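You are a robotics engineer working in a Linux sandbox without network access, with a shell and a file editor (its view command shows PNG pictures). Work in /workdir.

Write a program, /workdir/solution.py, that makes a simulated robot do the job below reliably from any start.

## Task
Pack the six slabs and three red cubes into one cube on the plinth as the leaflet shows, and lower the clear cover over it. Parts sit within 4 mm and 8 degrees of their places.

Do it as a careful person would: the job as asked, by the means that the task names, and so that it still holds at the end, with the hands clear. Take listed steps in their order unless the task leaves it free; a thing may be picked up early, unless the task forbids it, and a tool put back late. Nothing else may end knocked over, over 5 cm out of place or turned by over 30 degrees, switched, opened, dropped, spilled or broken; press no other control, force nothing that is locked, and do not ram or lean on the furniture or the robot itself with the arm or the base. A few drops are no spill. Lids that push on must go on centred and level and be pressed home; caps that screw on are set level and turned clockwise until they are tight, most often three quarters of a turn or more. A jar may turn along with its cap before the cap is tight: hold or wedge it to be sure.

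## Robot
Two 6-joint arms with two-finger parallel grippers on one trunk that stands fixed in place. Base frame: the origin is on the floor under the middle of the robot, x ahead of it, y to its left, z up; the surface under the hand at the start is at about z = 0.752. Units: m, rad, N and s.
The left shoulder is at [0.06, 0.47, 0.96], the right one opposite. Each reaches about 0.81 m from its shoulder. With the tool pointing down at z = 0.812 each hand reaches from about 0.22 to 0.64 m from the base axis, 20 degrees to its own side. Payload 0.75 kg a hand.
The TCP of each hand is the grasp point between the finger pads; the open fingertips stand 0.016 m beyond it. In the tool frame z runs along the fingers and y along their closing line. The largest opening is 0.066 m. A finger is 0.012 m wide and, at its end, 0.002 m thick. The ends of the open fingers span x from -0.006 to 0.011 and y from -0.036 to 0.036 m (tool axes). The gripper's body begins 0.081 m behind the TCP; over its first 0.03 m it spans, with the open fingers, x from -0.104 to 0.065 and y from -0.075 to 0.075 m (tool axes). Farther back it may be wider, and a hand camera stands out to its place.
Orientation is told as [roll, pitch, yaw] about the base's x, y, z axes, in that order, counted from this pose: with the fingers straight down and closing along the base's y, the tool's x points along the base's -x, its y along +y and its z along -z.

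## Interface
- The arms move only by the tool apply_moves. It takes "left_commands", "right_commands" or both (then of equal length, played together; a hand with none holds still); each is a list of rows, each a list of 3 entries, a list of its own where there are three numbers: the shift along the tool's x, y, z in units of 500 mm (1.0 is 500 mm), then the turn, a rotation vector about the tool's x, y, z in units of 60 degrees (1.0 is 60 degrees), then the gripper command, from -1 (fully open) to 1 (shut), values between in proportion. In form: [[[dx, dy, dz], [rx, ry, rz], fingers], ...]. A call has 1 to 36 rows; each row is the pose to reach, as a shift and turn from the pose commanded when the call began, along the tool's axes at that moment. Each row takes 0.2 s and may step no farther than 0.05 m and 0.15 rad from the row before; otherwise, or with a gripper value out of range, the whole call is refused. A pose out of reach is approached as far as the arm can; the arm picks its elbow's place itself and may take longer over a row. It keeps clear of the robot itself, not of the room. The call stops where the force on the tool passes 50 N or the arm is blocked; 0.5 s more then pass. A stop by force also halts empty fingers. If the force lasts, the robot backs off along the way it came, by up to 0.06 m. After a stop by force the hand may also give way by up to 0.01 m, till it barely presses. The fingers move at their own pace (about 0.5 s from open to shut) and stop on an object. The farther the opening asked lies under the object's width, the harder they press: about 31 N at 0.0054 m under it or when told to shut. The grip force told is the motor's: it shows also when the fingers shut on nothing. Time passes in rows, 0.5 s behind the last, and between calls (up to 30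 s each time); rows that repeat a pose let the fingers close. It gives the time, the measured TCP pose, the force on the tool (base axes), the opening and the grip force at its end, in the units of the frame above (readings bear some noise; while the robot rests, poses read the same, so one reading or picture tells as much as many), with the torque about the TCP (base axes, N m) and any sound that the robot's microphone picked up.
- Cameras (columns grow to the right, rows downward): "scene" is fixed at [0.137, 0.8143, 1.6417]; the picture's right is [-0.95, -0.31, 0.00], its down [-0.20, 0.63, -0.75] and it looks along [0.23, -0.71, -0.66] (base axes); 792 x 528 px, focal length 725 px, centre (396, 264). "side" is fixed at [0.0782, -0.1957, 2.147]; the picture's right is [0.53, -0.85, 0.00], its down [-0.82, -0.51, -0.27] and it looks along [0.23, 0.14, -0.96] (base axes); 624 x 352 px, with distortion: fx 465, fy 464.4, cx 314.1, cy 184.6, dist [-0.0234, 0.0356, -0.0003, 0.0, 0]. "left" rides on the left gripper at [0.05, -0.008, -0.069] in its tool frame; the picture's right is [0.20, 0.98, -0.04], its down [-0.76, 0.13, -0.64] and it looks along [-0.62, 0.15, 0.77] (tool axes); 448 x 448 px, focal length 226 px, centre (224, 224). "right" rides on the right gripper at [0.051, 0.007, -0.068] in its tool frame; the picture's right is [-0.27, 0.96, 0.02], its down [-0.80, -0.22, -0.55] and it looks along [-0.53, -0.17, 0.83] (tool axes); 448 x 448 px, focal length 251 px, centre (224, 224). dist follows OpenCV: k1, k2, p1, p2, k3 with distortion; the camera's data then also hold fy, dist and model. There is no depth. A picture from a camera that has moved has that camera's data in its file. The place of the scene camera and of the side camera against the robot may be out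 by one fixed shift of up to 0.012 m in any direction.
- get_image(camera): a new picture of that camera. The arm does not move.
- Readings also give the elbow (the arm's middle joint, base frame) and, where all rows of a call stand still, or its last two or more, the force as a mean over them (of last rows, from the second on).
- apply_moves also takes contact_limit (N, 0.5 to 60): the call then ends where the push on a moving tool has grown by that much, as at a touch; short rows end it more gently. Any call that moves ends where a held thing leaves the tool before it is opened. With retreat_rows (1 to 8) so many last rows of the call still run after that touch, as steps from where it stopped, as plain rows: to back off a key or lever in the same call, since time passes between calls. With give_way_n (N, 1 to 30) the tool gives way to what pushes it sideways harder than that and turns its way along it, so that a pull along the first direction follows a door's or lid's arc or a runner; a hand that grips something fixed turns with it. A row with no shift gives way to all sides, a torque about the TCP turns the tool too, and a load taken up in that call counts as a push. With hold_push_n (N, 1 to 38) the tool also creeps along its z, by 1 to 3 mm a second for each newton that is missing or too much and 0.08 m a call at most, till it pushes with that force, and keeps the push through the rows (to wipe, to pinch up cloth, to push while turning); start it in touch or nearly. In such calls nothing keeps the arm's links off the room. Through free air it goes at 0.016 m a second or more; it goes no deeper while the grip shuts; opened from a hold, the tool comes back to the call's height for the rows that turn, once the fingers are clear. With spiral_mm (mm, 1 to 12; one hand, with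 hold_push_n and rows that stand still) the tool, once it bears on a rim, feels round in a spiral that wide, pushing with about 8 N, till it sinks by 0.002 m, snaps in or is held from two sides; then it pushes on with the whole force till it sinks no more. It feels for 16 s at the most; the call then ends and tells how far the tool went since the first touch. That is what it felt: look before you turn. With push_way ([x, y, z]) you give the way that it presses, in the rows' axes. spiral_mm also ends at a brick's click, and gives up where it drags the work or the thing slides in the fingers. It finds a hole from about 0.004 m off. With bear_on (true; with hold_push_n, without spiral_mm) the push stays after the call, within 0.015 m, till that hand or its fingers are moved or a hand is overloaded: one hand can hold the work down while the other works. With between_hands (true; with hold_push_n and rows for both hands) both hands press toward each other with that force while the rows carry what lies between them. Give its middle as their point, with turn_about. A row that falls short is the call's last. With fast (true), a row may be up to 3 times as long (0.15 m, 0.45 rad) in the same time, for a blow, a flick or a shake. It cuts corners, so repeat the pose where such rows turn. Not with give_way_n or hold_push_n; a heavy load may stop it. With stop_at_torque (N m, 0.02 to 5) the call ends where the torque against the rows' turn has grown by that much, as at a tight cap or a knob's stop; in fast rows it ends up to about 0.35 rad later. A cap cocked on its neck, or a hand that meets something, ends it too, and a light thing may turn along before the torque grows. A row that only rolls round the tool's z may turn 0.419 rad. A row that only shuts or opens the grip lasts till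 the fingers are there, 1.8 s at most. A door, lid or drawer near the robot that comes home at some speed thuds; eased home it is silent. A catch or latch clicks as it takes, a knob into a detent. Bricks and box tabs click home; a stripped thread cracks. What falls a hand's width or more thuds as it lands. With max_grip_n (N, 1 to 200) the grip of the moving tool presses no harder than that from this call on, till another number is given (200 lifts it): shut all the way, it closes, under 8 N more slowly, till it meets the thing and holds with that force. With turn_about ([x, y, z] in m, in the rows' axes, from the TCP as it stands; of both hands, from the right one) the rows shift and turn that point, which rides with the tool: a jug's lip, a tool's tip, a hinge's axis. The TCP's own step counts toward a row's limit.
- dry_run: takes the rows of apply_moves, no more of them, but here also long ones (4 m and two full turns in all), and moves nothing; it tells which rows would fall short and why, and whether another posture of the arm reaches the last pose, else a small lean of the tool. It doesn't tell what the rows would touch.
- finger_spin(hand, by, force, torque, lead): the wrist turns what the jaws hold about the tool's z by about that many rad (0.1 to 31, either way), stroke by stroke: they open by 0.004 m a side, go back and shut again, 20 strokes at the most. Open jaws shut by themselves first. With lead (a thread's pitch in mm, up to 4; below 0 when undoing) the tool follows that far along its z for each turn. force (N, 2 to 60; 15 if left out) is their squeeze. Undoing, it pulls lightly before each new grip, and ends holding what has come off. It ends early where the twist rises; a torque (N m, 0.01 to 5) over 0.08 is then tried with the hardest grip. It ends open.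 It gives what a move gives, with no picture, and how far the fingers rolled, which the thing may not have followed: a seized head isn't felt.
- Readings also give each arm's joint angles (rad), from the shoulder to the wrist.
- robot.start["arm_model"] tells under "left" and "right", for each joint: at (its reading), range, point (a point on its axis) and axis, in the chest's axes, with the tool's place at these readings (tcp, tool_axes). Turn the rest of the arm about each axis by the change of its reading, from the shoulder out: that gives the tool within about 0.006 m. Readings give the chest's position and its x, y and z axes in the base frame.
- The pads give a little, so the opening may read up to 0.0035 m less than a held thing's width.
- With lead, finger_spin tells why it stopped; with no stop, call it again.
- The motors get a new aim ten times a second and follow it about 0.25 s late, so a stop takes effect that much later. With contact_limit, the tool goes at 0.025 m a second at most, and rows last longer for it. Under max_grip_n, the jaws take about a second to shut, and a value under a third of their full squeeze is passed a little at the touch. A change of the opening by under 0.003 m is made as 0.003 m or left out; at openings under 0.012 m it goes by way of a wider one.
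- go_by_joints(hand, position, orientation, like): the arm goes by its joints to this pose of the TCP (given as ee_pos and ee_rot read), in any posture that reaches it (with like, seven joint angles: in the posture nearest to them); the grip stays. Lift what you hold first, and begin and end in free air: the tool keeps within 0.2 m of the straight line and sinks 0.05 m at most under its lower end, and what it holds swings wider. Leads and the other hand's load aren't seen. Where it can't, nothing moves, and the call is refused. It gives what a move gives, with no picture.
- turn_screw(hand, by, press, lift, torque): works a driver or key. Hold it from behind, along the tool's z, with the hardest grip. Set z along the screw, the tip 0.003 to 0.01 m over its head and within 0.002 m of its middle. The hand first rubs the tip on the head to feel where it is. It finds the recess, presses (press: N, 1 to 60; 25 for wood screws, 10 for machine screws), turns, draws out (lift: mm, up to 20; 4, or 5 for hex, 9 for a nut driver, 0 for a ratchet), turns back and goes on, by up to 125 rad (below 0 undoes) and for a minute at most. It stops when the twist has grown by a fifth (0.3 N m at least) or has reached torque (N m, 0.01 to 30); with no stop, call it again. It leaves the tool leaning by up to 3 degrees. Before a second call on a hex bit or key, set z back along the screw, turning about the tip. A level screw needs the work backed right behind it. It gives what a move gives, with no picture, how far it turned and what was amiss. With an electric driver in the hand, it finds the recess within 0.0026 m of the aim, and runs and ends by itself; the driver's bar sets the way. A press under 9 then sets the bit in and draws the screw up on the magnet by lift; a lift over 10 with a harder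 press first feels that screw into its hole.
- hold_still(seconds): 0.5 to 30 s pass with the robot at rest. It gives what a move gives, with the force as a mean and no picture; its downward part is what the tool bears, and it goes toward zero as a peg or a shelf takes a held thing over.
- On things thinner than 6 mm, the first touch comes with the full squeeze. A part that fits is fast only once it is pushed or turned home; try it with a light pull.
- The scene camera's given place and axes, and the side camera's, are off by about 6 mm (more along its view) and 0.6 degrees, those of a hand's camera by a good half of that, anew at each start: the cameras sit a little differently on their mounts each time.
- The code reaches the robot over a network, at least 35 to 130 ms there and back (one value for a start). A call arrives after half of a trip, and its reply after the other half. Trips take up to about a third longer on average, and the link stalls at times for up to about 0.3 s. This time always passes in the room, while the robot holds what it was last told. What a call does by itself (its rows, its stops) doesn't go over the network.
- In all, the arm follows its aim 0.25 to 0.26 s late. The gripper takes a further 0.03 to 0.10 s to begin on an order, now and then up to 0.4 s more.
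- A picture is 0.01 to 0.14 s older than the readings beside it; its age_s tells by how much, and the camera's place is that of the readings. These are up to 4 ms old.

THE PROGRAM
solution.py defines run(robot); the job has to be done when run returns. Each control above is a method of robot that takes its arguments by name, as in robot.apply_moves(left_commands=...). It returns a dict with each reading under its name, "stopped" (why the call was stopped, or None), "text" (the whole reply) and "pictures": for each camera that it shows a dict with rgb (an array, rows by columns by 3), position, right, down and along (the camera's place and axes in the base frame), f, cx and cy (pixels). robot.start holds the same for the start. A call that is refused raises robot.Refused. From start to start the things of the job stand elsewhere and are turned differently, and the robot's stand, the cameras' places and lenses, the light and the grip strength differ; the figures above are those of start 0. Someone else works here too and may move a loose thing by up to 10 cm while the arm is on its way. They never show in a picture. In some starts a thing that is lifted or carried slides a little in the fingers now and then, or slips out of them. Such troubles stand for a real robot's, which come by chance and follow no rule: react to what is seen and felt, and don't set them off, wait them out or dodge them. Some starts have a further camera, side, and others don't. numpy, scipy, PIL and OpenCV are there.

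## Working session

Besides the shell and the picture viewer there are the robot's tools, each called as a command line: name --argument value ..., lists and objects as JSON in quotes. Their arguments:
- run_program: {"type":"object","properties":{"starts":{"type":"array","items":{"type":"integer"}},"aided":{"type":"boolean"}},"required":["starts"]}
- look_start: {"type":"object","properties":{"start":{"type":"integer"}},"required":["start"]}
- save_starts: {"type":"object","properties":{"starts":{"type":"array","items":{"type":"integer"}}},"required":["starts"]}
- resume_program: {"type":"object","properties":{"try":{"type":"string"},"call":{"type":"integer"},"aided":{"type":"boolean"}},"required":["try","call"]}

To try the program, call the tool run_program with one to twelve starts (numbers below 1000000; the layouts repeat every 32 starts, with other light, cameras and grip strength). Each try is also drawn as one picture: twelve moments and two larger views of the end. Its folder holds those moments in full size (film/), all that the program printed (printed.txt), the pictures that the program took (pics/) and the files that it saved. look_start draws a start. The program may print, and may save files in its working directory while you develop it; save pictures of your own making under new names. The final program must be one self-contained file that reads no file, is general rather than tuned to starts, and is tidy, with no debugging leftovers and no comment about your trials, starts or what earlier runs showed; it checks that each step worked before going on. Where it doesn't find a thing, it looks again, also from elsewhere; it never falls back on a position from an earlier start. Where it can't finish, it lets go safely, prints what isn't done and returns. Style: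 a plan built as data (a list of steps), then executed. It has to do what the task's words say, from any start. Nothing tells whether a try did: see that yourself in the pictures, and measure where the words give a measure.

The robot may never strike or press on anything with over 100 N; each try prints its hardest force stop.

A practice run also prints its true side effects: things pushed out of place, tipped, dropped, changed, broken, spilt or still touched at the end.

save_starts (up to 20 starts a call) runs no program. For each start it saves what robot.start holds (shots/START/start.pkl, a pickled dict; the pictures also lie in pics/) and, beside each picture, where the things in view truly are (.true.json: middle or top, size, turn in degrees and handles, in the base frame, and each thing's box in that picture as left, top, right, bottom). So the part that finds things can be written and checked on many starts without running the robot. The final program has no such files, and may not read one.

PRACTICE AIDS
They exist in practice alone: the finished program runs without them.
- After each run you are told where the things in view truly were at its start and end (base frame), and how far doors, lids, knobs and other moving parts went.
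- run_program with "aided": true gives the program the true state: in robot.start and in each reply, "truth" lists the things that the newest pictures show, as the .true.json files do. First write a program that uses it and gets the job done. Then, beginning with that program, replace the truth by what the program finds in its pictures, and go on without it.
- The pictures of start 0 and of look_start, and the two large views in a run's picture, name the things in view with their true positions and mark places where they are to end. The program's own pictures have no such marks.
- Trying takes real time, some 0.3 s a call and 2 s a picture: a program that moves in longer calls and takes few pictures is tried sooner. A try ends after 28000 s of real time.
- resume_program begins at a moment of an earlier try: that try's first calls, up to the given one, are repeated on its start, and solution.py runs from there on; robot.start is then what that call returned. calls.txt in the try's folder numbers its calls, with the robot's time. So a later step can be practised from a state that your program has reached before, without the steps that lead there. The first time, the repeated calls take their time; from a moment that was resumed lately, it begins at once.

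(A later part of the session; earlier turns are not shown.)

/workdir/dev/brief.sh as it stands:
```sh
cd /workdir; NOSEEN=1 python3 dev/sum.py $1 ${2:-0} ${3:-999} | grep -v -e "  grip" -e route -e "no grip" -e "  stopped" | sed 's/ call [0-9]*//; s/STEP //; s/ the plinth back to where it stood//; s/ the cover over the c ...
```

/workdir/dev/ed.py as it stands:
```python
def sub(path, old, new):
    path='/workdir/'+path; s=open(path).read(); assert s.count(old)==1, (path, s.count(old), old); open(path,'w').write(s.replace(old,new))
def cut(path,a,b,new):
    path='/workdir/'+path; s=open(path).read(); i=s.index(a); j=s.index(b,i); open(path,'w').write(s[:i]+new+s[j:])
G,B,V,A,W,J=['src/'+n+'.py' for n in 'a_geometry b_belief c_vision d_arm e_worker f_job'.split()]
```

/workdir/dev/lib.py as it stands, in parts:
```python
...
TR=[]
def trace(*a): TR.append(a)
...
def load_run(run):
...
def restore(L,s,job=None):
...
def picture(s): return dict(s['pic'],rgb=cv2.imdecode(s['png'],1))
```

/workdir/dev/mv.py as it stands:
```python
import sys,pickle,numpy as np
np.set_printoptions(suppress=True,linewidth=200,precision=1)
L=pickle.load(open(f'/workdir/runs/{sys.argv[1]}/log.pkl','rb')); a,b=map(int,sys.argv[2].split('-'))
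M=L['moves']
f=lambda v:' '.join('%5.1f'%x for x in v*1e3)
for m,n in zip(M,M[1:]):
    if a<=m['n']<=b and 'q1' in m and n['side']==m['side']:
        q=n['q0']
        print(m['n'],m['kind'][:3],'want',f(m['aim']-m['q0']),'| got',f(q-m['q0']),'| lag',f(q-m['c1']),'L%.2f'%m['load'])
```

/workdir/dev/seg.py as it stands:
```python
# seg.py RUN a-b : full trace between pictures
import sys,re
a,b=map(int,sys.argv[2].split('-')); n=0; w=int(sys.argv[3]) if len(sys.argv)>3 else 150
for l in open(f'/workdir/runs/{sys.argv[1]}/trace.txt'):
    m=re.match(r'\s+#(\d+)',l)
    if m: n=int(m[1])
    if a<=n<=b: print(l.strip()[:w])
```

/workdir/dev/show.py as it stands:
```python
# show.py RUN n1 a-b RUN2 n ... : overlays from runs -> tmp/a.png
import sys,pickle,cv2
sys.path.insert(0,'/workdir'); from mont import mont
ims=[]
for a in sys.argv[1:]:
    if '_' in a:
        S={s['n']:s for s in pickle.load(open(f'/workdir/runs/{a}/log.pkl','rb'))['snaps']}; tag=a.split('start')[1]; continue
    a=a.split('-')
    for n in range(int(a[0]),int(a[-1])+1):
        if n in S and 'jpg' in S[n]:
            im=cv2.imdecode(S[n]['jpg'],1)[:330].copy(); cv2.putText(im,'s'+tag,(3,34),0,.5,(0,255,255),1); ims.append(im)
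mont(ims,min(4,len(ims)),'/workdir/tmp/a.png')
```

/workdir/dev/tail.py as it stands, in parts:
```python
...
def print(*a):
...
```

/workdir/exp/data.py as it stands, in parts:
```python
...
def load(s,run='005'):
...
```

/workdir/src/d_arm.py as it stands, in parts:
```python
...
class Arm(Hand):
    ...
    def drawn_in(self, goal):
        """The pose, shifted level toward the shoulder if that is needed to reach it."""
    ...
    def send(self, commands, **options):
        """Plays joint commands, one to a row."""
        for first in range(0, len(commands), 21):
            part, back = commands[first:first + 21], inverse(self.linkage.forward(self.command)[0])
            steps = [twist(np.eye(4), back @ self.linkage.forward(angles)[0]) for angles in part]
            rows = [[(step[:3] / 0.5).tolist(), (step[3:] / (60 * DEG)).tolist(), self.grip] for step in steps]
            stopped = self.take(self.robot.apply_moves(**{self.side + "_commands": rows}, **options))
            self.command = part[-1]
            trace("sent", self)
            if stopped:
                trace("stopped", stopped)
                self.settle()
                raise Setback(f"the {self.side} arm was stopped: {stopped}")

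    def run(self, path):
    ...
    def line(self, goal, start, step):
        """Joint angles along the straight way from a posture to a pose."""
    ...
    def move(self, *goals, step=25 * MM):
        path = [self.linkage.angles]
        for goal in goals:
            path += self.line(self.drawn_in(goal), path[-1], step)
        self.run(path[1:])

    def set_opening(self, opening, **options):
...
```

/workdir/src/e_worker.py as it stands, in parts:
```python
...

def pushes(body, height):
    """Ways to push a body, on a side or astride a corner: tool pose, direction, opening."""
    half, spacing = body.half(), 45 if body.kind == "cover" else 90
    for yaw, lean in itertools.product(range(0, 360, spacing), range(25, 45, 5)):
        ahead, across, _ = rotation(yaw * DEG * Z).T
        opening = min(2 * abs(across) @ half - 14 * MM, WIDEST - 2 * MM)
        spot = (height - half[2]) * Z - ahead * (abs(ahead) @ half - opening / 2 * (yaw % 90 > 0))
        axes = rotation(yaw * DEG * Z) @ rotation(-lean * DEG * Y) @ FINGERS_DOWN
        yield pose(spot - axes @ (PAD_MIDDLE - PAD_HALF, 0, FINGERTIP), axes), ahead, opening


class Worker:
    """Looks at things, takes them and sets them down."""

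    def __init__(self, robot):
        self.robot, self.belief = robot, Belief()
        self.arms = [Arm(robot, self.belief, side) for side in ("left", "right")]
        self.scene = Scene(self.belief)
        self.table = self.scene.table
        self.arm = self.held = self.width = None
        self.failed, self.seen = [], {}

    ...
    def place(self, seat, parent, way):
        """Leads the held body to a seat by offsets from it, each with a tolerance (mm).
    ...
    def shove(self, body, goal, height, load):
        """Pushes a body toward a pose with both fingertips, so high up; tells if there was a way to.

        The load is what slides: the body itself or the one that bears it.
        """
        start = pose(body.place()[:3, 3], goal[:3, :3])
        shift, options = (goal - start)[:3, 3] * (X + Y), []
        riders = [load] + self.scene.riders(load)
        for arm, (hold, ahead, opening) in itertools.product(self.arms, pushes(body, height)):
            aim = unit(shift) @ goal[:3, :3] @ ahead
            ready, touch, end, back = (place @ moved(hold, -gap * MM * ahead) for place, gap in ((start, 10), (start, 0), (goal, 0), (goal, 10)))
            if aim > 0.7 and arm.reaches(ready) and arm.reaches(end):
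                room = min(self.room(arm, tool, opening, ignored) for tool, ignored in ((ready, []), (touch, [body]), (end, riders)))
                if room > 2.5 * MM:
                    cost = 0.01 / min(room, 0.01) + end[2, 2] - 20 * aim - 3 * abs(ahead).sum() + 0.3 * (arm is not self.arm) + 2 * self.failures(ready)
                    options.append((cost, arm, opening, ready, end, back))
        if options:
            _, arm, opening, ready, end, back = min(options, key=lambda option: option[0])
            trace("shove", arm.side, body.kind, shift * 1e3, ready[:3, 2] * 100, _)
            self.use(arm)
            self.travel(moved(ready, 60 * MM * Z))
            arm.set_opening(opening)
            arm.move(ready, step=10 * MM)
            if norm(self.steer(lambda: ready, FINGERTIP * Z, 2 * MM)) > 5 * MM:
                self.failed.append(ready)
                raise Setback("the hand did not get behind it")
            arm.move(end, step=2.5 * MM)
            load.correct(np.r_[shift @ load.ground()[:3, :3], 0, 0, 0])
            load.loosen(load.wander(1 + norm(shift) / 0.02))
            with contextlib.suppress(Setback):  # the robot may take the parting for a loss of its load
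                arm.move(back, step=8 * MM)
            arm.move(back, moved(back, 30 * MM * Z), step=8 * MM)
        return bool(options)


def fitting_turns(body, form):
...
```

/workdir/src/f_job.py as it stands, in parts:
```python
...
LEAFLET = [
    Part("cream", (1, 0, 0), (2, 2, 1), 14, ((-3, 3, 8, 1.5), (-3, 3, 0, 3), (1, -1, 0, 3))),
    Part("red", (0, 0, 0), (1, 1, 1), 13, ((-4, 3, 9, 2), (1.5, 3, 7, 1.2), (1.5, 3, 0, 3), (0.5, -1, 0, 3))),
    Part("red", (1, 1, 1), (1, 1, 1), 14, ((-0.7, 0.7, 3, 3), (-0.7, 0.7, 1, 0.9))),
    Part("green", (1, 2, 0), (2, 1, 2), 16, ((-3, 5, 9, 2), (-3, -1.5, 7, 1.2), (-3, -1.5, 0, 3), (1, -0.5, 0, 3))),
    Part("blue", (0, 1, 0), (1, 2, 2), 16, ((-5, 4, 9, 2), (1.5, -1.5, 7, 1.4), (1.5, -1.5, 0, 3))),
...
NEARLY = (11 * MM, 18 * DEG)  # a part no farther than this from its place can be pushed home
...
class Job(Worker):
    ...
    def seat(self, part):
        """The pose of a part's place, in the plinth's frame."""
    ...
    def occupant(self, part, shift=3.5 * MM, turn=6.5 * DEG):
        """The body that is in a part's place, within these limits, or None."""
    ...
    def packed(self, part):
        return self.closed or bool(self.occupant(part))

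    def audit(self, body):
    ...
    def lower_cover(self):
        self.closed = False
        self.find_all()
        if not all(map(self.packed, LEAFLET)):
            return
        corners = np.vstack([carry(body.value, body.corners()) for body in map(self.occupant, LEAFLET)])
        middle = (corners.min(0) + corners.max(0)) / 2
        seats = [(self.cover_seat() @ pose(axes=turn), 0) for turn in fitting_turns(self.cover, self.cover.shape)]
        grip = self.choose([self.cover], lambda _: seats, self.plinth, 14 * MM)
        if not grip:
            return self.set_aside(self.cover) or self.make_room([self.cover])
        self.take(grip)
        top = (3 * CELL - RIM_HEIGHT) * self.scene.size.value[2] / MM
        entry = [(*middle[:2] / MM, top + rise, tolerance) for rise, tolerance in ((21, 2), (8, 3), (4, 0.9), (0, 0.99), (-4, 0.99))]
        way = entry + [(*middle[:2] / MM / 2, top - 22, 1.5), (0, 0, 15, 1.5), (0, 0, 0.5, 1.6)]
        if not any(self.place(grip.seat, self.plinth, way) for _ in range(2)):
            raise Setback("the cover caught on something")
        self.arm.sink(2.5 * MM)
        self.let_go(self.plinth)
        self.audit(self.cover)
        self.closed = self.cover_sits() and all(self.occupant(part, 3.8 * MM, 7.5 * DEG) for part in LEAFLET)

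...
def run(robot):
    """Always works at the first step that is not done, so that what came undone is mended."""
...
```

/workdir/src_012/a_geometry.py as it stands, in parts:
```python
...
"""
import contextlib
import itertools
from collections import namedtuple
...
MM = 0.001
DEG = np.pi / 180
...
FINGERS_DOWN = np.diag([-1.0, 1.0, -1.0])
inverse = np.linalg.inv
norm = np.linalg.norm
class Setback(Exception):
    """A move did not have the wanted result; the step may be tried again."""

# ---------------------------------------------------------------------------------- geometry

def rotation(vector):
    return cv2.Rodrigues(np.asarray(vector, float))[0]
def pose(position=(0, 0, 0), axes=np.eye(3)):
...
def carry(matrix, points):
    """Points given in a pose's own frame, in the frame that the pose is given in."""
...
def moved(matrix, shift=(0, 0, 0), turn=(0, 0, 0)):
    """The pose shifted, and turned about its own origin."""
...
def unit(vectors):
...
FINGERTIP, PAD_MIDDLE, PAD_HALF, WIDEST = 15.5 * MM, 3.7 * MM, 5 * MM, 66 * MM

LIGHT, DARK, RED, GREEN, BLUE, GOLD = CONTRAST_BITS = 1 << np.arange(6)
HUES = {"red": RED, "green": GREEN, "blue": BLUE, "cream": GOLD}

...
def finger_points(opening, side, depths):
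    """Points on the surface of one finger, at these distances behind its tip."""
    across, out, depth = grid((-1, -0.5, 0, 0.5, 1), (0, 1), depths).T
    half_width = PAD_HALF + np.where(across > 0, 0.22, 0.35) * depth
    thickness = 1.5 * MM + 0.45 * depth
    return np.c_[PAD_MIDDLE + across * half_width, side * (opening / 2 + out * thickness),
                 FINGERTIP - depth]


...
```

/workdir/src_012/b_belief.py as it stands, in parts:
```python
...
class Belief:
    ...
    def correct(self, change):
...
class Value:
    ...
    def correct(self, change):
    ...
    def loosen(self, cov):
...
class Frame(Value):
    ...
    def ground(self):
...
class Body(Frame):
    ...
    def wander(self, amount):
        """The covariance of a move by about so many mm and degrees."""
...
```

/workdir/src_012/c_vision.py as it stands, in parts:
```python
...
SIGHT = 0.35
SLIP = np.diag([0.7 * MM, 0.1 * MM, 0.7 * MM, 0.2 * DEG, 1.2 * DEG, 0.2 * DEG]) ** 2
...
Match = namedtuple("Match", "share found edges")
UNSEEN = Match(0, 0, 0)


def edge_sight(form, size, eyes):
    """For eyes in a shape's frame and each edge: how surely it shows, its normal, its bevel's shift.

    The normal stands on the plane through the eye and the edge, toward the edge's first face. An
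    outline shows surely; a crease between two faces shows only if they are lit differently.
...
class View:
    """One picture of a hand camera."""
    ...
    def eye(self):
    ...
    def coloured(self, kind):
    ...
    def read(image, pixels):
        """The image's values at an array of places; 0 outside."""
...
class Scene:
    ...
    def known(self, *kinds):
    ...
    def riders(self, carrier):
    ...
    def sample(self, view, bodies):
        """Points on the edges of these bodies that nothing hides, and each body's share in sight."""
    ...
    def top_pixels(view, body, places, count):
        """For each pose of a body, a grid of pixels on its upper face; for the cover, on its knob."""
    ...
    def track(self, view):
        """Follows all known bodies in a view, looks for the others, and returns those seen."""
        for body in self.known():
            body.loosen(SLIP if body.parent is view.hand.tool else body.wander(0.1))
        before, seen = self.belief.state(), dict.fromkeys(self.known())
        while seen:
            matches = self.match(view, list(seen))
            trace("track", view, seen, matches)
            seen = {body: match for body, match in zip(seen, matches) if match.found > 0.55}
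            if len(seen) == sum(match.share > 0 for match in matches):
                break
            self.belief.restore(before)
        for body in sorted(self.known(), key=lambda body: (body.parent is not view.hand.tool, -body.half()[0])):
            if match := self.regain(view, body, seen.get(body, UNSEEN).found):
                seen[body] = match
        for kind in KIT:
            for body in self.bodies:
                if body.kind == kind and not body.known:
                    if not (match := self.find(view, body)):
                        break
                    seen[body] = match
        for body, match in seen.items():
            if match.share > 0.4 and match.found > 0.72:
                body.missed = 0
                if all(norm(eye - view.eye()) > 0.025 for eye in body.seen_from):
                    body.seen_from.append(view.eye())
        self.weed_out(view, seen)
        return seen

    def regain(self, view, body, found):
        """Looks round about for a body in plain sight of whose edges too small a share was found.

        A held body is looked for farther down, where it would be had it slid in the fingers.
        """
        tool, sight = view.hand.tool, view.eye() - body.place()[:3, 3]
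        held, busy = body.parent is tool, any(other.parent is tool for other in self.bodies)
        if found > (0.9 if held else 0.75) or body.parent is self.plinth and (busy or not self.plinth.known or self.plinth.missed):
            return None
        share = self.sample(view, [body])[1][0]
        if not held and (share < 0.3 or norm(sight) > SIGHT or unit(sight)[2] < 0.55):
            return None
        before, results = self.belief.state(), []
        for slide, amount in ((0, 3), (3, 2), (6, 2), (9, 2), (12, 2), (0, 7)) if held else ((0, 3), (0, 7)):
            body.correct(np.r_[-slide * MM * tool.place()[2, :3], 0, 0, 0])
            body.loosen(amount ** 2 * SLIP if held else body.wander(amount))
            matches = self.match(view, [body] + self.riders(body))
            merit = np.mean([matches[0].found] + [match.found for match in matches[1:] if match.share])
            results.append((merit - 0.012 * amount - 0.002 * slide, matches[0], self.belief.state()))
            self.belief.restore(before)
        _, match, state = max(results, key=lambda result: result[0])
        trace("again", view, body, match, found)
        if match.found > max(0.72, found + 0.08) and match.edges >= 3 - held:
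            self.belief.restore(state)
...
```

```bash
cd /workdir && python3 dev/sum.py 013_start11 156 184 | cut -c1-220; python3 dev/seg.py 013_start11 176-190 200 | grep -e "^#"; echo; python3 dev/sum.py 013_start13 186 222 | cut -c1-200;  python3 dev/seg.py 013_start13 219-224 200 | grep -e "^#"
```

```text
  SEEN [350.4 22.6] .. cr[-1.1 1.8 0.8] gr[0.1 0.6 0.1] bl[-0.1 -0.8 0.6] y1 re[0.1 0.2 -0.0] y-1
  TRUE [345.0 27.0] .. cr[-0.7 1.1 -0.8] gr[0.4 0.8 -0.2] y1 bl[-0.9 -1.6 -0.2] y1 re[0.0 -0.4 -0.8]
#156 STEP lower the cover over the cube call 462
  grip right cover [552.1 -128.7 798.7] lean 10 10 w [22.8 36.8] cost 0.5
  SEEN [349.9 22.9] .. cr[-1.0 0.1 0.8] gr[-0.0 0.6 0.2] bl[-0.1 -0.6 0.5] y1 re[-0.2 0.2 0.1] y-1 co[-1.1 -0.7 1.1] t1
  TRUE [345.0 27.0] .. cr[-0.9 -0.9 -0.8] gr[-0.6 -0.2 -0.2] bl[-0.9 -1.6 -0.2] y1 re[0.0 -0.4 -0.8] co[-1.1 -0.9 -0.6]
#178 STEP push the plinth back to where it stood call 514
  route [349.9 22.9] [397.9 70.9] [499.9 88.9]
   shove left cover [42.4 42.4  0. ] [ 28.6  31.1 -90.6] -23.124906524706454
   stopped stopped in row 9 (left hand): the held thing left the tool; the commanded pose is now the measured one
#179 SETBACK: the left arm was stopped: stopped in row 9 (left hand): the held thing left the tool; the commanded pose is now the measured one
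#179 STEP push the plinth back to where it stood call 524
  SEEN [350.7 23.6] .. co[31.6 30.5 0.4]
  TRUE [376.0 59.0] .. cr[1.3 1.9 -0.8] gr[-0.6 -0.2 -0.2] y-1 bl[1.3 1.3 -0.2] y-1 re[1.1 0.5 -0.8] co[0.1 1.0 -0.6] y-1
  route [350.7 23.6] [398.7 71.6] [494.7 95.6]
#183 SETBACK: there is no room to push the plinth
#183 STEP lower the cover over the cube call 534
#176 c510 r k13 bl10/9 gr6/9 pl1/9 co5/9 cr6/9 re8/6 bo1/9 | AGAIN red 0.96/0.66>0.81/3
#177 c512 r k13 bl6/8 gr8/9 pl1/9 co6/9 cr6/9 re5/8 bo5/9
#178 c514 r k13 bl5/9 gr8/8 pl3/9 co7/9 cr6/9 re4/9 bo7/8 bo5/9
#179 c521 l k13 pl1/7 co4/3 bo0/9 | pl1/9 bo0/9
#180 c528 l k13 bl5/0 gr8/1 pl1/0 co6/1 cr6/1 re5/0 bo10/9 bo2/9 | bo10/9 bo2/9 | AGAIN cover 0.77/0.00>0.34/2 | AGAIN blue 0.60/0.00>0.41/2 | AGAIN green 0.71/0.00>0.68/2 | AGAIN cream 0.98/0.00>0.52
#181 c530 l k13 bl4/0 gr5/0 pl1/0 co6/0 cr7/0 re6/0 bo3/9 bo5/9 | bo3/9 bo5/9 | AGAIN cover 0.78/0.00>0.80/11 | AGAIN blue 0.66/0.00>0.35/2 | AGAIN green 0.92/0.00>0.55/2 | AGAIN cream 0.88/0.00>0.58/
#182 c532 l k13 bl6/0 gr6/0 pl3/1 co6/7 cr8/1 re6/0 bo7/9 | co6/7 bo7/9 | AGAIN blue 0.83/0.00>0.20/1 | AGAIN green 0.80/0.00>0.67/3 | AGAIN cream 0.49/0.00>0.67/2 | AGAIN red 0.75/0.00>0.67/2
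#183 c534 l k13 bl9/0 gr7/0 pl1/2 co4/7 cr9/2 re6/0 bo3/9 | co4/7 bo3/9 | AGAIN blue 0.57/0.00>0.43/1 | AGAIN green 0.81/0.00>0.24/1 | AGAIN cream 0.73/0.00>0.59/2 | AGAIN red 0.39/0.00>0.15/1
#184 c537 l k13 bl9/2 gr6/1 pl3/1 co4/7 cr9/0 re4/2 bo3/9 | co4/7 bo3/9 | AGAIN blue 0.57/0.00>0.43/1 | AGAIN green 0.89/0.00>0.58/3 | AGAIN cream 0.75/0.00>0.52/2 | AGAIN red 0.00/0.00>0.00/0
#185 c539 l k13 bl6/0 gr5/0 pl2/0 co5/7 cr8/0 re3/0 bo7/9 | co6/7 bo7/9 | AGAIN plinth 0.21/0.00>0.11/0 | AGAIN blue 0.84/0.00>0.41/2 | AGAIN green 0.79/0.00>0.66/3 | AGAIN cream 0.74/0.00>0.76/3 | AG
#186 c541 l k13 bl6/0 bl8/3 gr9/1 pl3/0 co7/7 cr7/5 re4/0 bo4/9 bo6/9 | co7/7 cr7/5 bo4/9 bo6/9 | AGAIN plinth 0.37/0.00>0.02/1 | AGAIN blue 0.66/0.00>0.38/2 | AGAIN blue 0.84/0.00>0.37/1 | AGAIN gree
#187 c543 l k13 bl6/0 bl8/0 gr10/1 pl3/0 co7/7 cr7/7 re4/0 bo10/9 bo3/9 | co7/7 cr7/7 bo10/9 bo3/9 | AGAIN plinth 0.37/0.00>0.04/0 | AGAIN blue 0.57/0.00>0.59/3 | AGAIN blue 0.79/0.00>0.10/0 | AGAIN g
#188 c546 l k13 bl8/2 bl2/0 gr8/1 pl2/0 co7/8 cr5/5 cr2/0 re4/4 bo10/9 bo3/9 | co7/8 bo10/9 bo3/9 | AGAIN plinth 0.31/0.00>0.05/0 | AGAIN blue 0.75/0.00>0.41/2 | AGAIN green 0.90/0.00>0.79/3 | AGAIN c
#189 c549 l k12 bl9/0 gr1/9 gr8/0 pl3/0 co6/7 cr5/5 re5/0 re3/0 bo9/8 bo2/9 | gr1/9 co6/7 bo9/8 bo2/9 | AGAIN plinth 0.31/0.00>0.05/1 | AGAIN blue 1.00/0.00>0.33/1 | AGAIN green 0.69/0.00>0.74/3 | AGA
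#190 c552 l k11 gr7/5 pl4/0 co7/7 cr7/6 cr3/0 re9/1 re4/0 bo3/9 bo6/9 | gr7/6 co7/7 cr7/6 bo3/9 bo6/9 | AGAIN plinth 0.45/0.00>0.04/0 | AGAIN green 0.66/0.60>0.99/4 | AGAIN cream 0.00/0.00>0.00/0 | AG

  SEEN [319.7 -15.1] .. cr[-0.3 -0.7 0.8] gr[2.0 -0.6 -0.4] bl[1.4 -1.3 0.2] y1
  TRUE [320.0 -16.0] .. cr[-1.1 -1.0 0.9] y1 gr[1.7 -0.6 0.6] y1 bl[1.3 -1.4 0.6] y1
#186 STEP red (2, 2, 2) call 524
  grip left red [245.2 266.1 755.1] lean 10 10 w [22.9 36.9] cost 0.1
  SEEN [321.0 -15.4] .. cr[-1.5 -0.2 0.8] gr[0.6 -0.6 -0.3] y1 bl[0.6 -0.8 -0.3] y1 re[0.3 0.1 0.0] y-1
  TRUE [320.0 -16.0] .. cr[-1.1 -1.0 0.9] y1 gr[1.7 -0.6 0.6] y1 bl[1.3 -1.4 0.6] y1 re[0.7 -0.1 0.9] y-1
#200 STEP lower the cover over the cube call 560
  grip right cover [577.2 -227.6 789.7] lean 10 -10 w [22.9 36.9] cost 0.4
  SEEN [321.4 -15.9] .. gr[0.8 0.2 -0.2] bl[0.7 -0.6 -0.1] re[0.1 -0.8 0.2] co[-0.5 -1.4 -0.6] t1
  TRUE [320.0 -16.0] .. cr[-1.1 -1.0 0.9] gr[1.6 -1.6 0.6] y1 bl[1.3 -1.4 0.6] y1 re[0.6 -1.1 0.9] y-1 co[0.7 -2.1 0.1]
#221 STEP cream (0, 1, 2) call 611
#219 c607 r k13 bl8/7 gr5/9 pl1/9 co6/7 cr6/7 re10/8 bo2/9 bo5/9 | AGAIN blue 0.82/0.75>0.86/4 | AGAIN cream 0.72/0.73>0.84/3
#220 c609 r k13 bl4/9 gr5/9 pl3/9 co6/7 cr7/4 re7/9 bo3/9 bo4/9 | bl4/9 gr5/9 pl3/9 co6/7 re7/9 bo3/9 bo4/9 | AGAIN cream 0.88/0.00>0.57/2
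#221 c611 r k13 bl5/8 gr8/9 pl1/9 co6/8 cr7/4 re5/8 bo7/9 bo2/9 | bl5/8 gr8/9 pl1/9 co6/8 re5/9 bo7/9 bo2/9 | AGAIN cream 0.77/0.00>0.63/2
#222 c614 r k13 bl4/8 gr7/9 pl1/9 co6/9 cr7/3 re6/9 bo6/9 | bl4/8 gr7/9 pl1/9 co6/9 re6/9 bo6/9 | AGAIN cream 0.81/0.00>0.63/2
#223 c617 r k12 bl4/0 bl4/6 gr5/9 gr4/0 pl3/9 co6/9 re4/0 re9/7 bo7/9 bo4/9 | bl4/6 gr5/9 pl3/9 co7/9 re9/7 bo7/9 bo4/9 | AGAIN blue 0.47/0.00>0.23/1 | AGAIN green 0.44/0.00>0.38/1 | AGAIN red 0.00/0.
#224 c620 r k12 bl6/0 bl3/4 gr4/8 gr2/0 pl3/9 co7/9 re4/0 re9/6 bo2/9 bo8/8 | gr4/8 pl3/9 co7/9 re9/6 bo2/9 bo8/8 | AGAIN blue 0.69/0.00>0.31/1 | AGAIN blue 0.41/0.00>0.83/3 | AGAIN red 0.00/0.00>0.00
```

```bash
cd /workdir/dev && python3 - <<'E'
from ed import *
sub(G,'''

# ---------------------------------------------------------------------------------- geometry''','''

class Parting(Setback):
    """The robot stopped a move because a thing that touched the fingers has left them."""


# ---------------------------------------------------------------------------------- geometry''')
sub(G,'import contextlib\n','')
sub(A,'''                raise Setback(f"the {self.side} arm was stopped: {stopped}")
''','''                raise (Parting if "left the tool" in stopped else Setback)(stopped)
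''')
sub(A,'''        path = [self.linkage.angles]
        for goal in goals:
            path += self.line(self.drawn_in(goal), path[-1], step)
        self.run(path[1:])
''','''        """Goes straight from pose to pose. An open hand has no load to lose, so it goes on after a parting."""
        for tries_left in range(8, -1, -1):
            path = [self.linkage.angles]
            for goal in goals:
                path += self.line(self.drawn_in(goal), path[-1], step)
            try:
                return self.run(path[1:])
            except Parting:
                if self.grip == 1 or not tries_left:
                    raise
''')
cut(W,'''            arm.move(end, step=2.5 * MM)
''','''        return bool(options)''','''            try:
                arm.move(end, step=2.5 * MM)
            finally:
                pushed = max(0, norm(shift) - (end - arm.tool.place())[:3, 3] @ unit(shift))
                load.correct(np.r_[pushed * unit(shift) @ load.ground()[:3, :3], 0, 0, 0])
                load.loosen(load.wander(1 + pushed / 0.02))
            arm.move(back, step=8 * MM)
            arm.move(moved(back, 30 * MM * Z), step=8 * MM)
''')
cut(W,'''def pushes(body, height):''','''

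class Worker''','''def pushes(body, height):
    """Ways to push a body, on a side or astride a corner: tool pose, direction, opening, price.

    The fingers lean away so that their tips touch. Only a low body may be met at its upper edge.
    """
    half, spacing = body.half(), 45 if body.kind == "cover" else 90
    for yaw, side, lean in itertools.product(range(0, 360, spacing), (-1, 1), np.arange(-15, 45, 5) * DEG):
        ahead, across, _ = rotation(yaw * DEG * Z).T
        opening = min(2 * abs(across) @ half - 14 * MM, WIDEST - 2 * MM)
        overhang = np.tan(np.arctan(FLARE[side]) - lean)
        if overhang < -0.04 or height > half[2]:
            gap = max(0, overhang) * (2 * half[2] - height) - opening / 2 * (yaw % 90 > 0)
            spot = (height - half[2]) * Z - ahead * (abs(ahead) @ half + gap)
            axes = rotation(yaw * DEG * Z) @ rotation(-lean * Y) @ FINGERS_DOWN * (-side, -side, 1)
            tip = axes @ (PAD_MIDDLE + side * PAD_HALF, 0, FINGERTIP)
            yield pose(spot - tip, axes), ahead, opening, 4 * max(0, overhang + 0.09) - 1.2 * (yaw % 90 > 0)
''')
sub(W,'for arm, (hold, ahead, opening) in','for arm, (hold, ahead, opening, cost) in')
sub(W,'''cost = 0.01 / min(room, 0.01) + end[2, 2] - 20 * aim - 3 * abs(ahead).sum() + ''','''cost += 0.01 / min(room, 0.01) + end[2, 2] - 20 * aim + ''')
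sub(G,'np.where(across > 0, 0.22, 0.35)','np.where(across > 0, FLARE[1], FLARE[-1])')
sub(G,'''
LIGHT, DARK, RED''','''FLARE = {-1: 0.35, 1: 0.22}  # how a finger widens behind its tip, toward the tool's -x and +x

LIGHT, DARK, RED''')
sub(V,'''        held, busy = body.parent is tool, any(other.parent is tool for other in self.bodies)
        if found > (0.9 if held else 0.75) or body.parent is self.plinth and (busy or not self.plinth.known or self.plinth.missed):
            return None
        share = self.sample(view, [body])[1][0]
''','''        held, busy = body.parent is tool, any(other.parent is tool for other in self.bodies)
        covered, group = self.cover.parent is self.plinth and body is not self.cover, [body] + self.riders(body)
        if found > (0.9 if held else 0.75) or body.parent is self.plinth and (busy or covered or not self.plinth.known or self.plinth.missed):
            return None
        share = self.sample(view, group)[1].max()
''')
E
sed -n '/def regain/,/def clearance/p' ../src/c_vision.py
```

```text
    def regain(self, view, body, found):
        """Looks round about for a body in plain sight of whose edges too small a share was found.

        A held body is looked for farther down, where it would be had it slid in the fingers.
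        """
        tool, sight = view.hand.tool, view.eye() - body.place()[:3, 3]
        held, busy = body.parent is tool, any(other.parent is tool for other in self.bodies)
        covered, group = self.cover.parent is self.plinth and body is not self.cover, [body] + self.riders(body)
        if found > (0.9 if held else 0.75) or body.parent is self.plinth and (busy or covered or not self.plinth.known or self.plinth.missed):
            return None
        share = self.sample(view, group)[1].max()
        if not held and (share < 0.3 or norm(sight) > SIGHT or unit(sight)[2] < 0.55):
            return None
        before, results = self.belief.state(), []
        for slide, amount in ((0, 3), (3, 2), (6, 2), (9, 2), (12, 2), (0, 7)) if held else ((0, 3), (0, 7)):
            body.correct(np.r_[-slide * MM * tool.place()[2, :3], 0, 0, 0])
            body.loosen(amount ** 2 * SLIP if held else body.wander(amount))
            matches = self.match(view, [body] + self.riders(body))
            merit = np.mean([matches[0].found] + [match.found for match in matches[1:] if match.share])
            results.append((merit - 0.012 * amount - 0.002 * slide, matches[0], self.belief.state()))
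            self.belief.restore(before)
        _, match, state = max(results, key=lambda result: result[0])
        trace("again", view, body, match, found)
        if match.found > max(0.72, found + 0.08) and match.edges >= 3 - held:
            self.belief.restore(state)
            return match
        body.missed += not found and share > 0.6
        return None

    def clearance(self, points, ignore=()):
```

```bash
cd /workdir/dev && python3 - <<'E'
from ed import *
cut(V,'''    def regain(self, view, body, found):''','''    def clearance''','''    def regain(self, view, body, seen):
        """Looks round about for a body, with all that it bears, if too little of it was found.

        A held body is looked for farther down, where it would be had it slid in the fingers.
        """
        tool, sight = view.hand.tool, view.eye() - body.place()[:3, 3]
        held, group = body.parent is tool, [body] + self.riders(body)
        if body.parent is self.plinth and (self.riders(tool) or not self.plinth.known or self.plinth.missed
                                           or self.cover.parent is self.plinth and body is not self.cover):
            return None
        shares = self.sample(view, group)[1]
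        first = pooled([seen.get(other, UNSEEN)._replace(share=share) for other, share in zip(group, shares)])
        in_sight = first.share >= 0.3 and norm(sight) < SIGHT and unit(sight)[2] > 0.55
        if first.found > (0.9 if held else 0.75) or not (held or in_sight):
            return None
        before, results = self.belief.state(), []
        slides = [(slide, 2) for slide in (3, 6, 9, 12) if held]
        for slide, amount in [(0, 3), (0, 7)] + slides + [(0, 25)] * 4 * (len(group) > 1 and not first.found):
            body.correct(np.r_[-slide * MM * tool.place()[2, :3], 0, 0, 0])
            body.loosen(amount ** 2 * SLIP if held else body.wander(amount))
            match = pooled(self.match(view, group))
            if match.found > max(0.72, first.found + 0.08) and match.edges >= 3 - held + 6 * (amount > 7):
                results.append((match.found - 0.012 * min(amount, 10) - 0.002 * slide, match, self.belief.state()))
            self.belief.restore(before)
        if not results:
            body.missed += not first.found and first.share > 0.6
            trace("again", view, body, first, first.found)
            return None
        _, match, state = max(results, key=lambda result: result[0])
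        trace("again", view, body, match, first.found)
        self.belief.restore(state)
        return match

''')
sub(V,'self.regain(view, body, seen.get(body, UNSEEN).found)','self.regain(view, body, seen)')
sub(V,'''UNSEEN = Match(0, 0, 0)
''','''UNSEEN = Match(0, 0, 0)


def pooled(matches):
    shares, found, edges = np.transpose(matches)
    return Match(shares.max(), np.average(found, weights=shares + 1e-9), edges.sum())
''')
sub(J,'''        return self.closed or bool(self.occupant(part))
''','''        """Once the cube is whole, a part that stands out a little is left to be squared up."""
        return self.closed or bool(self.occupant(part)) or all(self.occupant(other, 6 * MM, 9 * DEG) for other in LEAFLET)
''')
sub(J,'''for body in map(self.occupant, LEAFLET)])''','''for body in (self.occupant(part, *NEARLY) for part in LEAFLET)])''')
E
cat t_rep.py; cat > t_top.py <<'E'
from lib import *
for run,ns in eval(sys.argv[1]):
  L,S=load_run(run)
  for n in ns:
    j=restore(L,S[n]); v=View(picture(S[n]),j.arm); seen=j.scene.track(v); out=[]
    for p in LEAFLET[5:]:
        b=j.scene.known(p.colour)[0]
        px,=j.scene.top_pixels(v,b,(j.plinth.place()@j.seat(p))[None],7); out.append('%s %.2f'%(p.colour,v.read(v.coloured(p.colour),px).mean()))
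    print(run,n,j.plinth.place()[:2,3],*out,[(a[2].kind,'%.2f>%.2f'%(a[4],a[3].found)) for a in TR if a[0]=='again']); TR.clear()
E
OPENBLAS_NUM_THREADS=1 python3 t_top.py "[('013_start11',[176,177,178,180,181]),('013_start13',[219,220,221]),('013_start4',[216,217,218])]"; for s in 15 3; do bash brief.sh 013_start$s 0; done
```

```text
# replay: t_rep.py RUN a-b [chain] : re-track logged pictures with the present code
from lib import *
def notes():
    o=[]
    for k,*a in TR:
        if k=='track': o.append(' '.join('%s%d/%d'%(b.kind[:2],m.share*10,m.found*10) for b,m in zip(a[1],a[2]) if m.share))
        elif k=='again' and (not a[3] or a[2].found>a[3]+.05): o.append('AGAIN %s %.2f/%.2f>%.2f/%d'%(a[1].kind,a[2].share,a[3],a[2].found,a[2].edges))
        elif k=='find' and a[2].found>.85 and a[2].share>.5: o.append('F:%s%d/%d/%d'%(a[1].kind[:3],a[2].share*10,a[2].found*100,a[2].edges))
        elif k=='plausible': o.append('P%.1f,%.2f,%.0f'%(a[1],a[2],a[3]*1e3))
    return ' | '.join(dict.fromkeys(o))
def replay(L,s,j=None):
    if j is None: j=restore(L,s)
    else:
        j.arm=[a for a in j.arms if a.side==s['arm']][0]; ang,j.arm.opening=s['arms'][j.arms.index(j.arm)]; j.arm.follow(camera_pose(s['pic'])@inverse(j.arm.bracket),ang)
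    TR.clear(); j.view=View(picture(s),j.arm); j.seen=j.scene.track(j.view); return j
if __name__=='__main__':
    ims=[]; chain='chain' in sys.argv
    for a in sys.argv[1:]:
        if a=='chain': continue
        if '_' in a: L,S=load_run(a); j=None; continue
        a=a.split('-')
        for n in range(int(a[0]),int(a[-1])+1):
            t=time.time(); j=replay(L,S[n],j if chain else None); ims.append(draw(j.scene,j.view,str(n),1)[:330])
            print(n,'%.1fs k%d'%(time.time()-t,len(j.scene.known())),notes()[:260],*((j.held.value[:3,3]*1e3,j.held.value[:2,2]/DEG) if j.held else ()))
    mont(ims,min(4,len(ims)),'/workdir/tmp/a.png')
013_start11 176 [0.35  0.023] cream 0.93 green 1.00 blue 1.00 red 1.00 []
013_start11 177 [0.35  0.023] cream 0.65 green 1.00 blue 0.70 red 0.88 []
013_start11 178 [0.35  0.023] cream 0.74 green 1.00 blue 0.75 red 1.00 []
013_start11 180 [0.382 0.055] cream 0.78 green 1.00 blue 0.72 red 1.00 [('plinth', '0.00>0.92'), ('cover', '0.00>0.92')]
013_start11 181 [0.382 0.055] cream 0.89 green 1.00 blue 0.55 red 1.00 [('plinth', '0.00>0.89'), ('cover', '0.00>0.87')]
013_start13 219 [ 0.321 -0.016] cream 0.65 green 0.76 blue 1.00 red 1.00 []
013_start13 220 [ 0.321 -0.016] cream 0.98 green 0.91 blue 0.84 red 1.00 [('plinth', '0.71>0.82')]
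013_start13 221 [ 0.321 -0.016] cream 0.90 green 1.00 blue 0.74 red 0.83 [('plinth', '0.70>0.80')]
013_start4 216 [0.354 0.006] cream 0.65 green 0.78 blue 0.00 red 1.00 []
013_start4 217 [0.354 0.006] cream 0.50 green 0.33 blue 0.00 red 0.00 []
013_start4 218 [0.354 0.006] cream 0.62 green 0.96 blue 0.69 red 0.78 []
#0 find the things of the job;#14 draw the plinth into reach;#23 cream (100);#34 red (000);#47 red (111);#60 green (120);#73 blue (010);#84 cream (012);#99 green (001);#107 green (001);#126 blue (201);#142 red (222);#155 lower;#184 push; shove right cover [60. 0. 0.];#188 push; shove right cover [60. 0. 0.];#192 push; shove right cover [ 58.8 -11.8 0. ];#196 push; shove left cover [ 18. -24. 0.];#200 centre the cover;#212 The cube is packed and covered.;

#0 find the things of the job;#12 draw the plinth into reach;#22 SETBACK: the fingers landed on something;#22 draw the plinth into reach;#32 SETBACK: the fingers landed on something;#32 draw the plinth into reach; SHORT ["right hand out of reachapproached as far as the arm can;#42 SETBACK: the fingers did not get it square;#42 draw the plinth into reach;#52 SETBACK: the right arm was stopped: stopped in row 1 (right ;#52 draw the plinth into reach;#52 SETBACK: the right arm was stopped: stopped in row 7 (right ;#52 draw the plinth into reach;#66 cream (100);#79 red (000);#101 red (111);#112 green (120);#129 blue (010);#145 cream (012);#156 green (001);#164 green (001);#180 blue (201);#194 red (222);#206 lower;#233 push; shove left cover [ 6. -24. 0.];#237 push; shove left cover [ 30. -24. 0.];#239 SETBACK: the left arm was stopped: stopped in row 6 (left h;#239 centre the cover;#242 The cube is packed and covered.;
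```

```bash
cd /workdir && python3 dev/seg.py 013_start3 14-22 150;  python3 dev/seg.py 013_start3 32-66 260 | grep -v -e "^#" -e miss; python3 dev/mv.py 013_start3 16-22
```

```text
#14 c66 r k13 bl7/9 bl9/9 gr10/9 gr7/9 pl10/9 re10/9 re9/9 re10/9 bo5/9 bo2/9
route [408.2 -40.4] [360.2 -10.4] [342.2 19.6]
grip right plinth [408.2 -40.4 753.7] lean 0 -0 w [19.5 33.5] cost 0.0
#15 c69 r k13 pl8/9 co0/7 cr10/9 bo0/9 bo3/9
#16 c72 r k13 gr2/1 pl7/9 co1/2 cr7/9 bo0/9 bo1/9 | pl7/9 cr7/9 bo0/9 bo1/9
miss [-0.1 1.1 0.2] [-0.2 0.1 -0.1]
#17 c74 r k13 gr2/1 pl6/9 cr5/9 re3/4 bo1/8 | pl6/9 cr5/9 bo1/8
miss [0.3 0.4 -6.0] [-0.1 -0.1 -0.3]
#18 c76 r k13 gr2/0 pl6/6 cr4/9 re3/3 bo1/9 | pl6/6 cr4/9 bo1/9 | AGAIN plinth 0.68/0.69>0.81/7
miss [0.8 -1.0 -5.5] [-0.1 0.1 0.3]
#19 c78 r k13 gr2/0 pl6/6 cr5/9 re3/1 bo1/9 | pl6/6 cr5/9 bo1/9 | AGAIN plinth 0.68/0.69>0.80/7
miss [0.8 -1.4 -5.2] [-0.3 0.4 0.4]
#20 c80 r k13 gr2/1 pl6/6 cr5/9 re3/2 bo1/8 | pl6/6 cr5/9 bo1/8 | AGAIN plinth 0.68/0.69>0.79/7
miss [0.9 -1.5 -5.0] [-0.6 0.7 0.6]
#21 c82 r k13 gr2/3 pl6/8 cr5/9 re3/5 bo1/7 | pl6/8 cr5/9 re3/2 bo1/8 | pl6/8 cr5/9 bo1/8
miss [0.7 -1.6 -5.1] [-0.6 0.8 0.6]
#22 c84 r k13 gr2/2 pl6/6 cr5/9 re3/2 bo1/8 | pl6/6 cr5/9 bo1/8 | AGAIN plinth 0.68/0.68>0.79/7
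miss [0.9 -1.5 -5.1] [-0.8 0.9 0.8]
Setback in 'draw the plinth into reach': the fingers landed on something
STEP draw the plinth into reach call 84 k 1.049
Setback in 'draw the plinth into reach': the fingers landed on something
STEP draw the plinth into reach call 108 k 1.049
route [412.3 -35.3] [364.3 -23.3] [340.3 18.7]
grip right plinth [412.3 -35.3 751.9] lean 0 0 w [19.5 33.5] cost 0.0
gripped [19.5 25.2]
SHORT ["right hand out of reach, approached as far as the arm can: row 1 (row 1: the arm can't take that pose from this posture; short by 0.0 m and 0.07 rad)"]
Setback in 'draw the plinth into reach': the fingers did not get it square
STEP draw the plinth into reach call 136 k 1.048
route [415.1 -31.1] [397.1 -55.1] [343.1 16.9]
grip right plinth [415.1 -31.1 752.1] lean 0 0 w [19.5 33.5] cost 0.0
stopped stopped in row 1 (right hand): the force on the tool passed its limit at 53 N (the readings are from after the stop); the commanded pose is now the measured one
Setback in 'draw the plinth into reach': the right arm was stopped: stopped in row 1 (right hand): the force on the tool passed its limit at 53 N (the readings are from after the stop); the commanded pose is now the measured one
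STEP draw the plinth into reach call 164 k 1.048
stopped stopped in row 7 (right hand): the arm was blocked; the commanded pose is now the measured one
Setback in 'draw the plinth into reach': the right arm was stopped: stopped in row 7 (right hand): the arm was blocked; the commanded pose is now the measured one
STEP draw the plinth into reach call 167 k 1.048
route [419.9 -38.3] [365.9 -26.3] [341.9 15.7]
grip right plinth [419.9 -38.3 752.5] lean 0 -0 w [19.5 33.5] cost 0.2
gripped [19.5 19.2]
STEP pack the cream part at cell (1, 0, 0) call 205 k 1.047
grip right cream [429.9 -181.4 764.4] lean 10 -10 w [49.9 63.9] cost 0.1
16 run want   2.0  44.8   0.1  -1.2 -42.2   4.4 | got  -0.1  32.1  -3.0   1.4 -31.5  -4.4 | lag  -4.1  -6.9  11.9   6.0  14.2 -12.0 L0.53
17 tri want   0.1  10.3   0.0   0.1 -11.6   0.0 | got   0.7   2.2  -4.3   0.1  -6.2  -0.9 | lag  -3.4 -13.0   7.6   6.0  17.2 -12.9 L0.53
18 tri want  -2.2   9.4   0.0  -0.3  -7.9   0.0 | got  -0.3   1.8  -2.6  -0.3  -5.8  -2.8 | lag   0.8 -18.7   5.1   5.9  17.6 -15.7 L0.53
19 tri want  -2.8   8.8   0.0  -0.4  -5.9   0.0 | got  -0.5   1.6  -3.0   0.0  -6.3  -2.9 | lag   2.4 -24.2   2.0   6.4  16.2 -18.6 L0.53
20 tri want  -2.9   8.4   0.0  -0.5  -5.3   0.0 | got  -0.0   0.6  -0.9   0.0   0.2   0.1 | lag   4.8 -30.2   1.1   6.8  20.7 -18.5 L0.53
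21 tri want  -2.9   8.6   0.0  -0.5  -4.4   0.0 | got  -0.5   3.2  -8.4   0.5  -1.4  -1.7 | lag   6.5 -33.8  -7.2   7.6  22.8 -20.3 L0.53
22 run want  27.9 -11.0 -405.7   2.7 440.1  27.0 | got  26.1 -13.3 -390.3   8.1 428.1  28.3 | lag  -3.8   3.9  30.4   3.3 -16.5  -1.9 L0.56
```

```bash
cd /workdir && OPENBLAS_NUM_THREADS=1 python3 dev/show.py 013_start3 16 17 22 && python3 dev/seg.py 013_start3 52-66 120 | grep -e miss -e grip; cd dev; cat > t_tz.py <<'E'
from lib import *
L,S=load_run(sys.argv[1])
for n in map(int,sys.argv[2:]):
    j=restore(L,S[n+1]); t=[t for t in S[n]['truth'] if 'plinth' in t['name']]
    print(n,j.plinth.place()[:3,3],t and (t[0]['centre'],t[0]['yaw'],t[0]['tilt']))
    j=restore(L,S[n]); T=inverse(j.plinth.place())@j.arm.tool.place()
    print('   tips',(carry(T,[(PAD_MIDDLE,s*j.arm.opening/2,FINGERTIP) for s in(-1,1)])*1e3).round(1).tolist(),j.plinth.half(), j.arm.linkage.angles)
E
OPENBLAS_NUM_THREADS=1 python3 t_tz.py 013_start3 16 17 22
```

```text
miss [-0.8 -0.4 -5.0] [-0.6 0.5 0.3]
grip right plinth [419.9 -38.3 752.5] lean 0 -0 w [19.5 33.5] cost 0.2
miss [1.5 0.4 1.0] [0.2 -0.3 -0.1]
miss [1.1 -0.5 -5.5] [-0.2 -0.1 0.0]
miss [0.4 -1.2 -5.1] [-0.5 0.1 -0.0]
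miss [-0.4 -1.9 -4.8] [-0.7 0.2 -0.1]
miss [-0.5 -1.9 -4.7] [-0.7 0.2 -0.0]
miss [-0.5 -1.7 -4.6] [-0.7 0.1 0.0]
miss [-0.5 -1.6 -4.6] [-0.6 -0.0 0.0]
gripped [19.5 19.2]
grip right cream [429.9 -181.4 764.4] lean 10 -10 w [49.9 63.9] cost 0.1
16 [ 0.408 -0.04   0.754] ([0.408, -0.04, 0.754], -165.0, 0)
   tips [[-0.5, -66.8, 30.9], [-0.5, -32.8, 30.9]] [0.058 0.058 0.013] [0.798 0.808 1.214 0.022 1.122 0.535]
17 [ 0.409 -0.04   0.753] ([0.409, -0.04, 0.754], -165.0, 0)
   tips [[1.5, -64.6, 15.9], [1.3, -31.4, 16.0]] [0.058 0.058 0.013] [0.797 0.84  1.211 0.023 1.09  0.531]
22 [ 0.412 -0.038  0.753] ([0.412, -0.036, 0.754], -163.0, 0)
   tips [[0.3, -62.0, 13.8], [0.6, -29.2, 14.0]] [0.058 0.058 0.013] [0.797 0.846 1.2   0.024 1.069 0.523]
```

View /workdir/tmp/a.png

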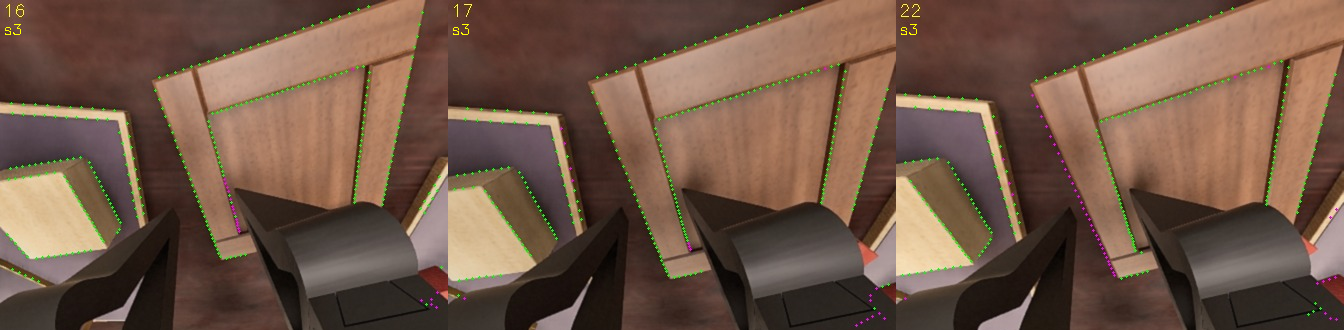

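```bash
cd /workdir && grep -H calibrate runs/0{08,09,10,13}_start3/trace.txt | grep right | cut -c1-170; cd dev; python3 - <<'E'
import pickle,numpy as np
np.set_printoptions(suppress=True,precision=1,linewidth=200)
mo=pickle.load(open('/workdir/tmp/mounts.pkl','rb'))
print(mo[3,'right']*1e3)
E
cd ..; for r in runs/01[023]_start*; do echo -n "$r "; awk '/grip .* plinth/{s=$2" "$8} /miss/{m=$2" "$3" "$4} /gripped/{print s, m; exit}' $r/trace.txt; done; cat dev/t_cal.py
```

```text
runs/008_start3/trace.txt:  calibrate right 0.94 [2.7 0.5 -3.6 0.4 -0.6 -1.3]
runs/008_start3/trace.txt:  calibrate right 0.63 [2.9 0.6 -4.1 0.8 -0.7 0.1]
runs/009_start3/trace.txt:  calibrate right 0.92 [2.7 0.5 -3.6 0.4 -0.6 -1.2]
runs/009_start3/trace.txt:  calibrate right 0.63 [2.9 0.6 -4.1 0.9 -0.7 0.1]
runs/010_start3/trace.txt:  calibrate right 0.94 [2.7 0.5 -3.6 0.4 -0.6 -1.1]
runs/010_start3/trace.txt:  calibrate right 0.66 [2.9 0.6 -4.1 0.8 -0.8 0.5]
runs/013_start3/trace.txt:  calibrate right [63.9 63.9 64.7 65.0 79.9 79.9 80.2 80.2 82.6 82.6] [2.7 0.4 -3.3 2.0 -1.0 -2.2]
[ 3.3  2.8 -2.4 -4.6 -0.1 -0.2]
runs/010_start0 right 10 [1.1 -1.6 -1.2]
runs/010_start1 right 10 [0.2 -1.7 -1.2]
runs/010_start10 left 0 [1.3 -0.5 -1.2]
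runs/010_start11 left 25 [0.2 2.5 -4.1]
runs/010_start12 right 0 [1.6 -0.3 -1.6]
runs/010_start3 left 0 [0.2 0.5 -1.0]
runs/010_start4 left 0 [0.2 -0.7 -1.2]
runs/010_start5 right 0 [0.5 0.0 -0.2]
runs/010_start6 left 0 [0.4 0.5 -0.5]
runs/010_start7 right 10 [-0.7 0.7 -1.0]
runs/010_start8 right 25 [0.4 -0.9 -2.5]
runs/010_start9 right 10 [-1.0 -1.0 -1.4]
runs/012_start1 right 10 [1.4 -0.6 -1.1]
runs/012_start10 left 0 [-0.4 0.0 -1.0]
runs/012_start11 left 0 [-0.2 -0.9 -1.9]
runs/012_start13 right 0 [-0.8 -0.6 -1.2]
runs/012_start14 right 0 [0.9 -0.6 -1.0]
runs/012_start15  [-1.5 1.1 -0.7]
runs/012_start4 left 0 [-0.6 -0.2 -1.2]
runs/012_start5 right 0 [0.6 -0.5 -0.2]
runs/012_start7 right 10 [-0.4 -1.2 -0.9]
runs/012_start8 right 25 [0.5 0.7 -0.6]
runs/013_start11 left 0 [-0.2 -0.3 -1.4]
runs/013_start13 right 0 [-0.3 0.2 -1.0]
runs/013_start15 right 18 [1.1 -1.3 -1.3]
runs/013_start3 right 0 [0.3 -1.5 -3.9]
runs/013_start4 left 0 [0.3 0.4 -1.1]
runs/013_start7 left 0 [0.7 -0.5 -0.8]
from lib import *
import json
def cal_pics(run,side):
    fs=sorted(glob.glob(f'/workdir/runs/{run}/pics/*_{side}.png'))[1:3]
    return [dict(json.load(open(f[:-3]+'json')),rgb=cv2.imread(f)[...,::-1]) for f in fs]
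if __name__=='__main__':
    ims=[]
    for run,side in (('010_start11','left'),('010_start8','right'),('010_start3','right')):
        L,S=load_run(run); job=Job(Dummy(L['start'])); arm=job.arms[side=='right']
        for p,o in zip(cal_pics(run,side),(.0396,.066)):
            arm.opening=o; arm.follow(camera_pose(p)@inverse(arm.bracket), arm.solve(camera_pose(p)@inverse(arm.bracket))); arm.fingers.shape=finger_shape(o)
            v=View(p,arm); m,=job.scene.match(v,[arm.fingers]); print(run,m,twist(arm.bracket,arm.camera.value)*1e3)
            ims.append(draw(job.scene,v,run,2,[arm.fingers])[200:800])
    mont(ims,2,'/workdir/tmp/a.png',.85)
```

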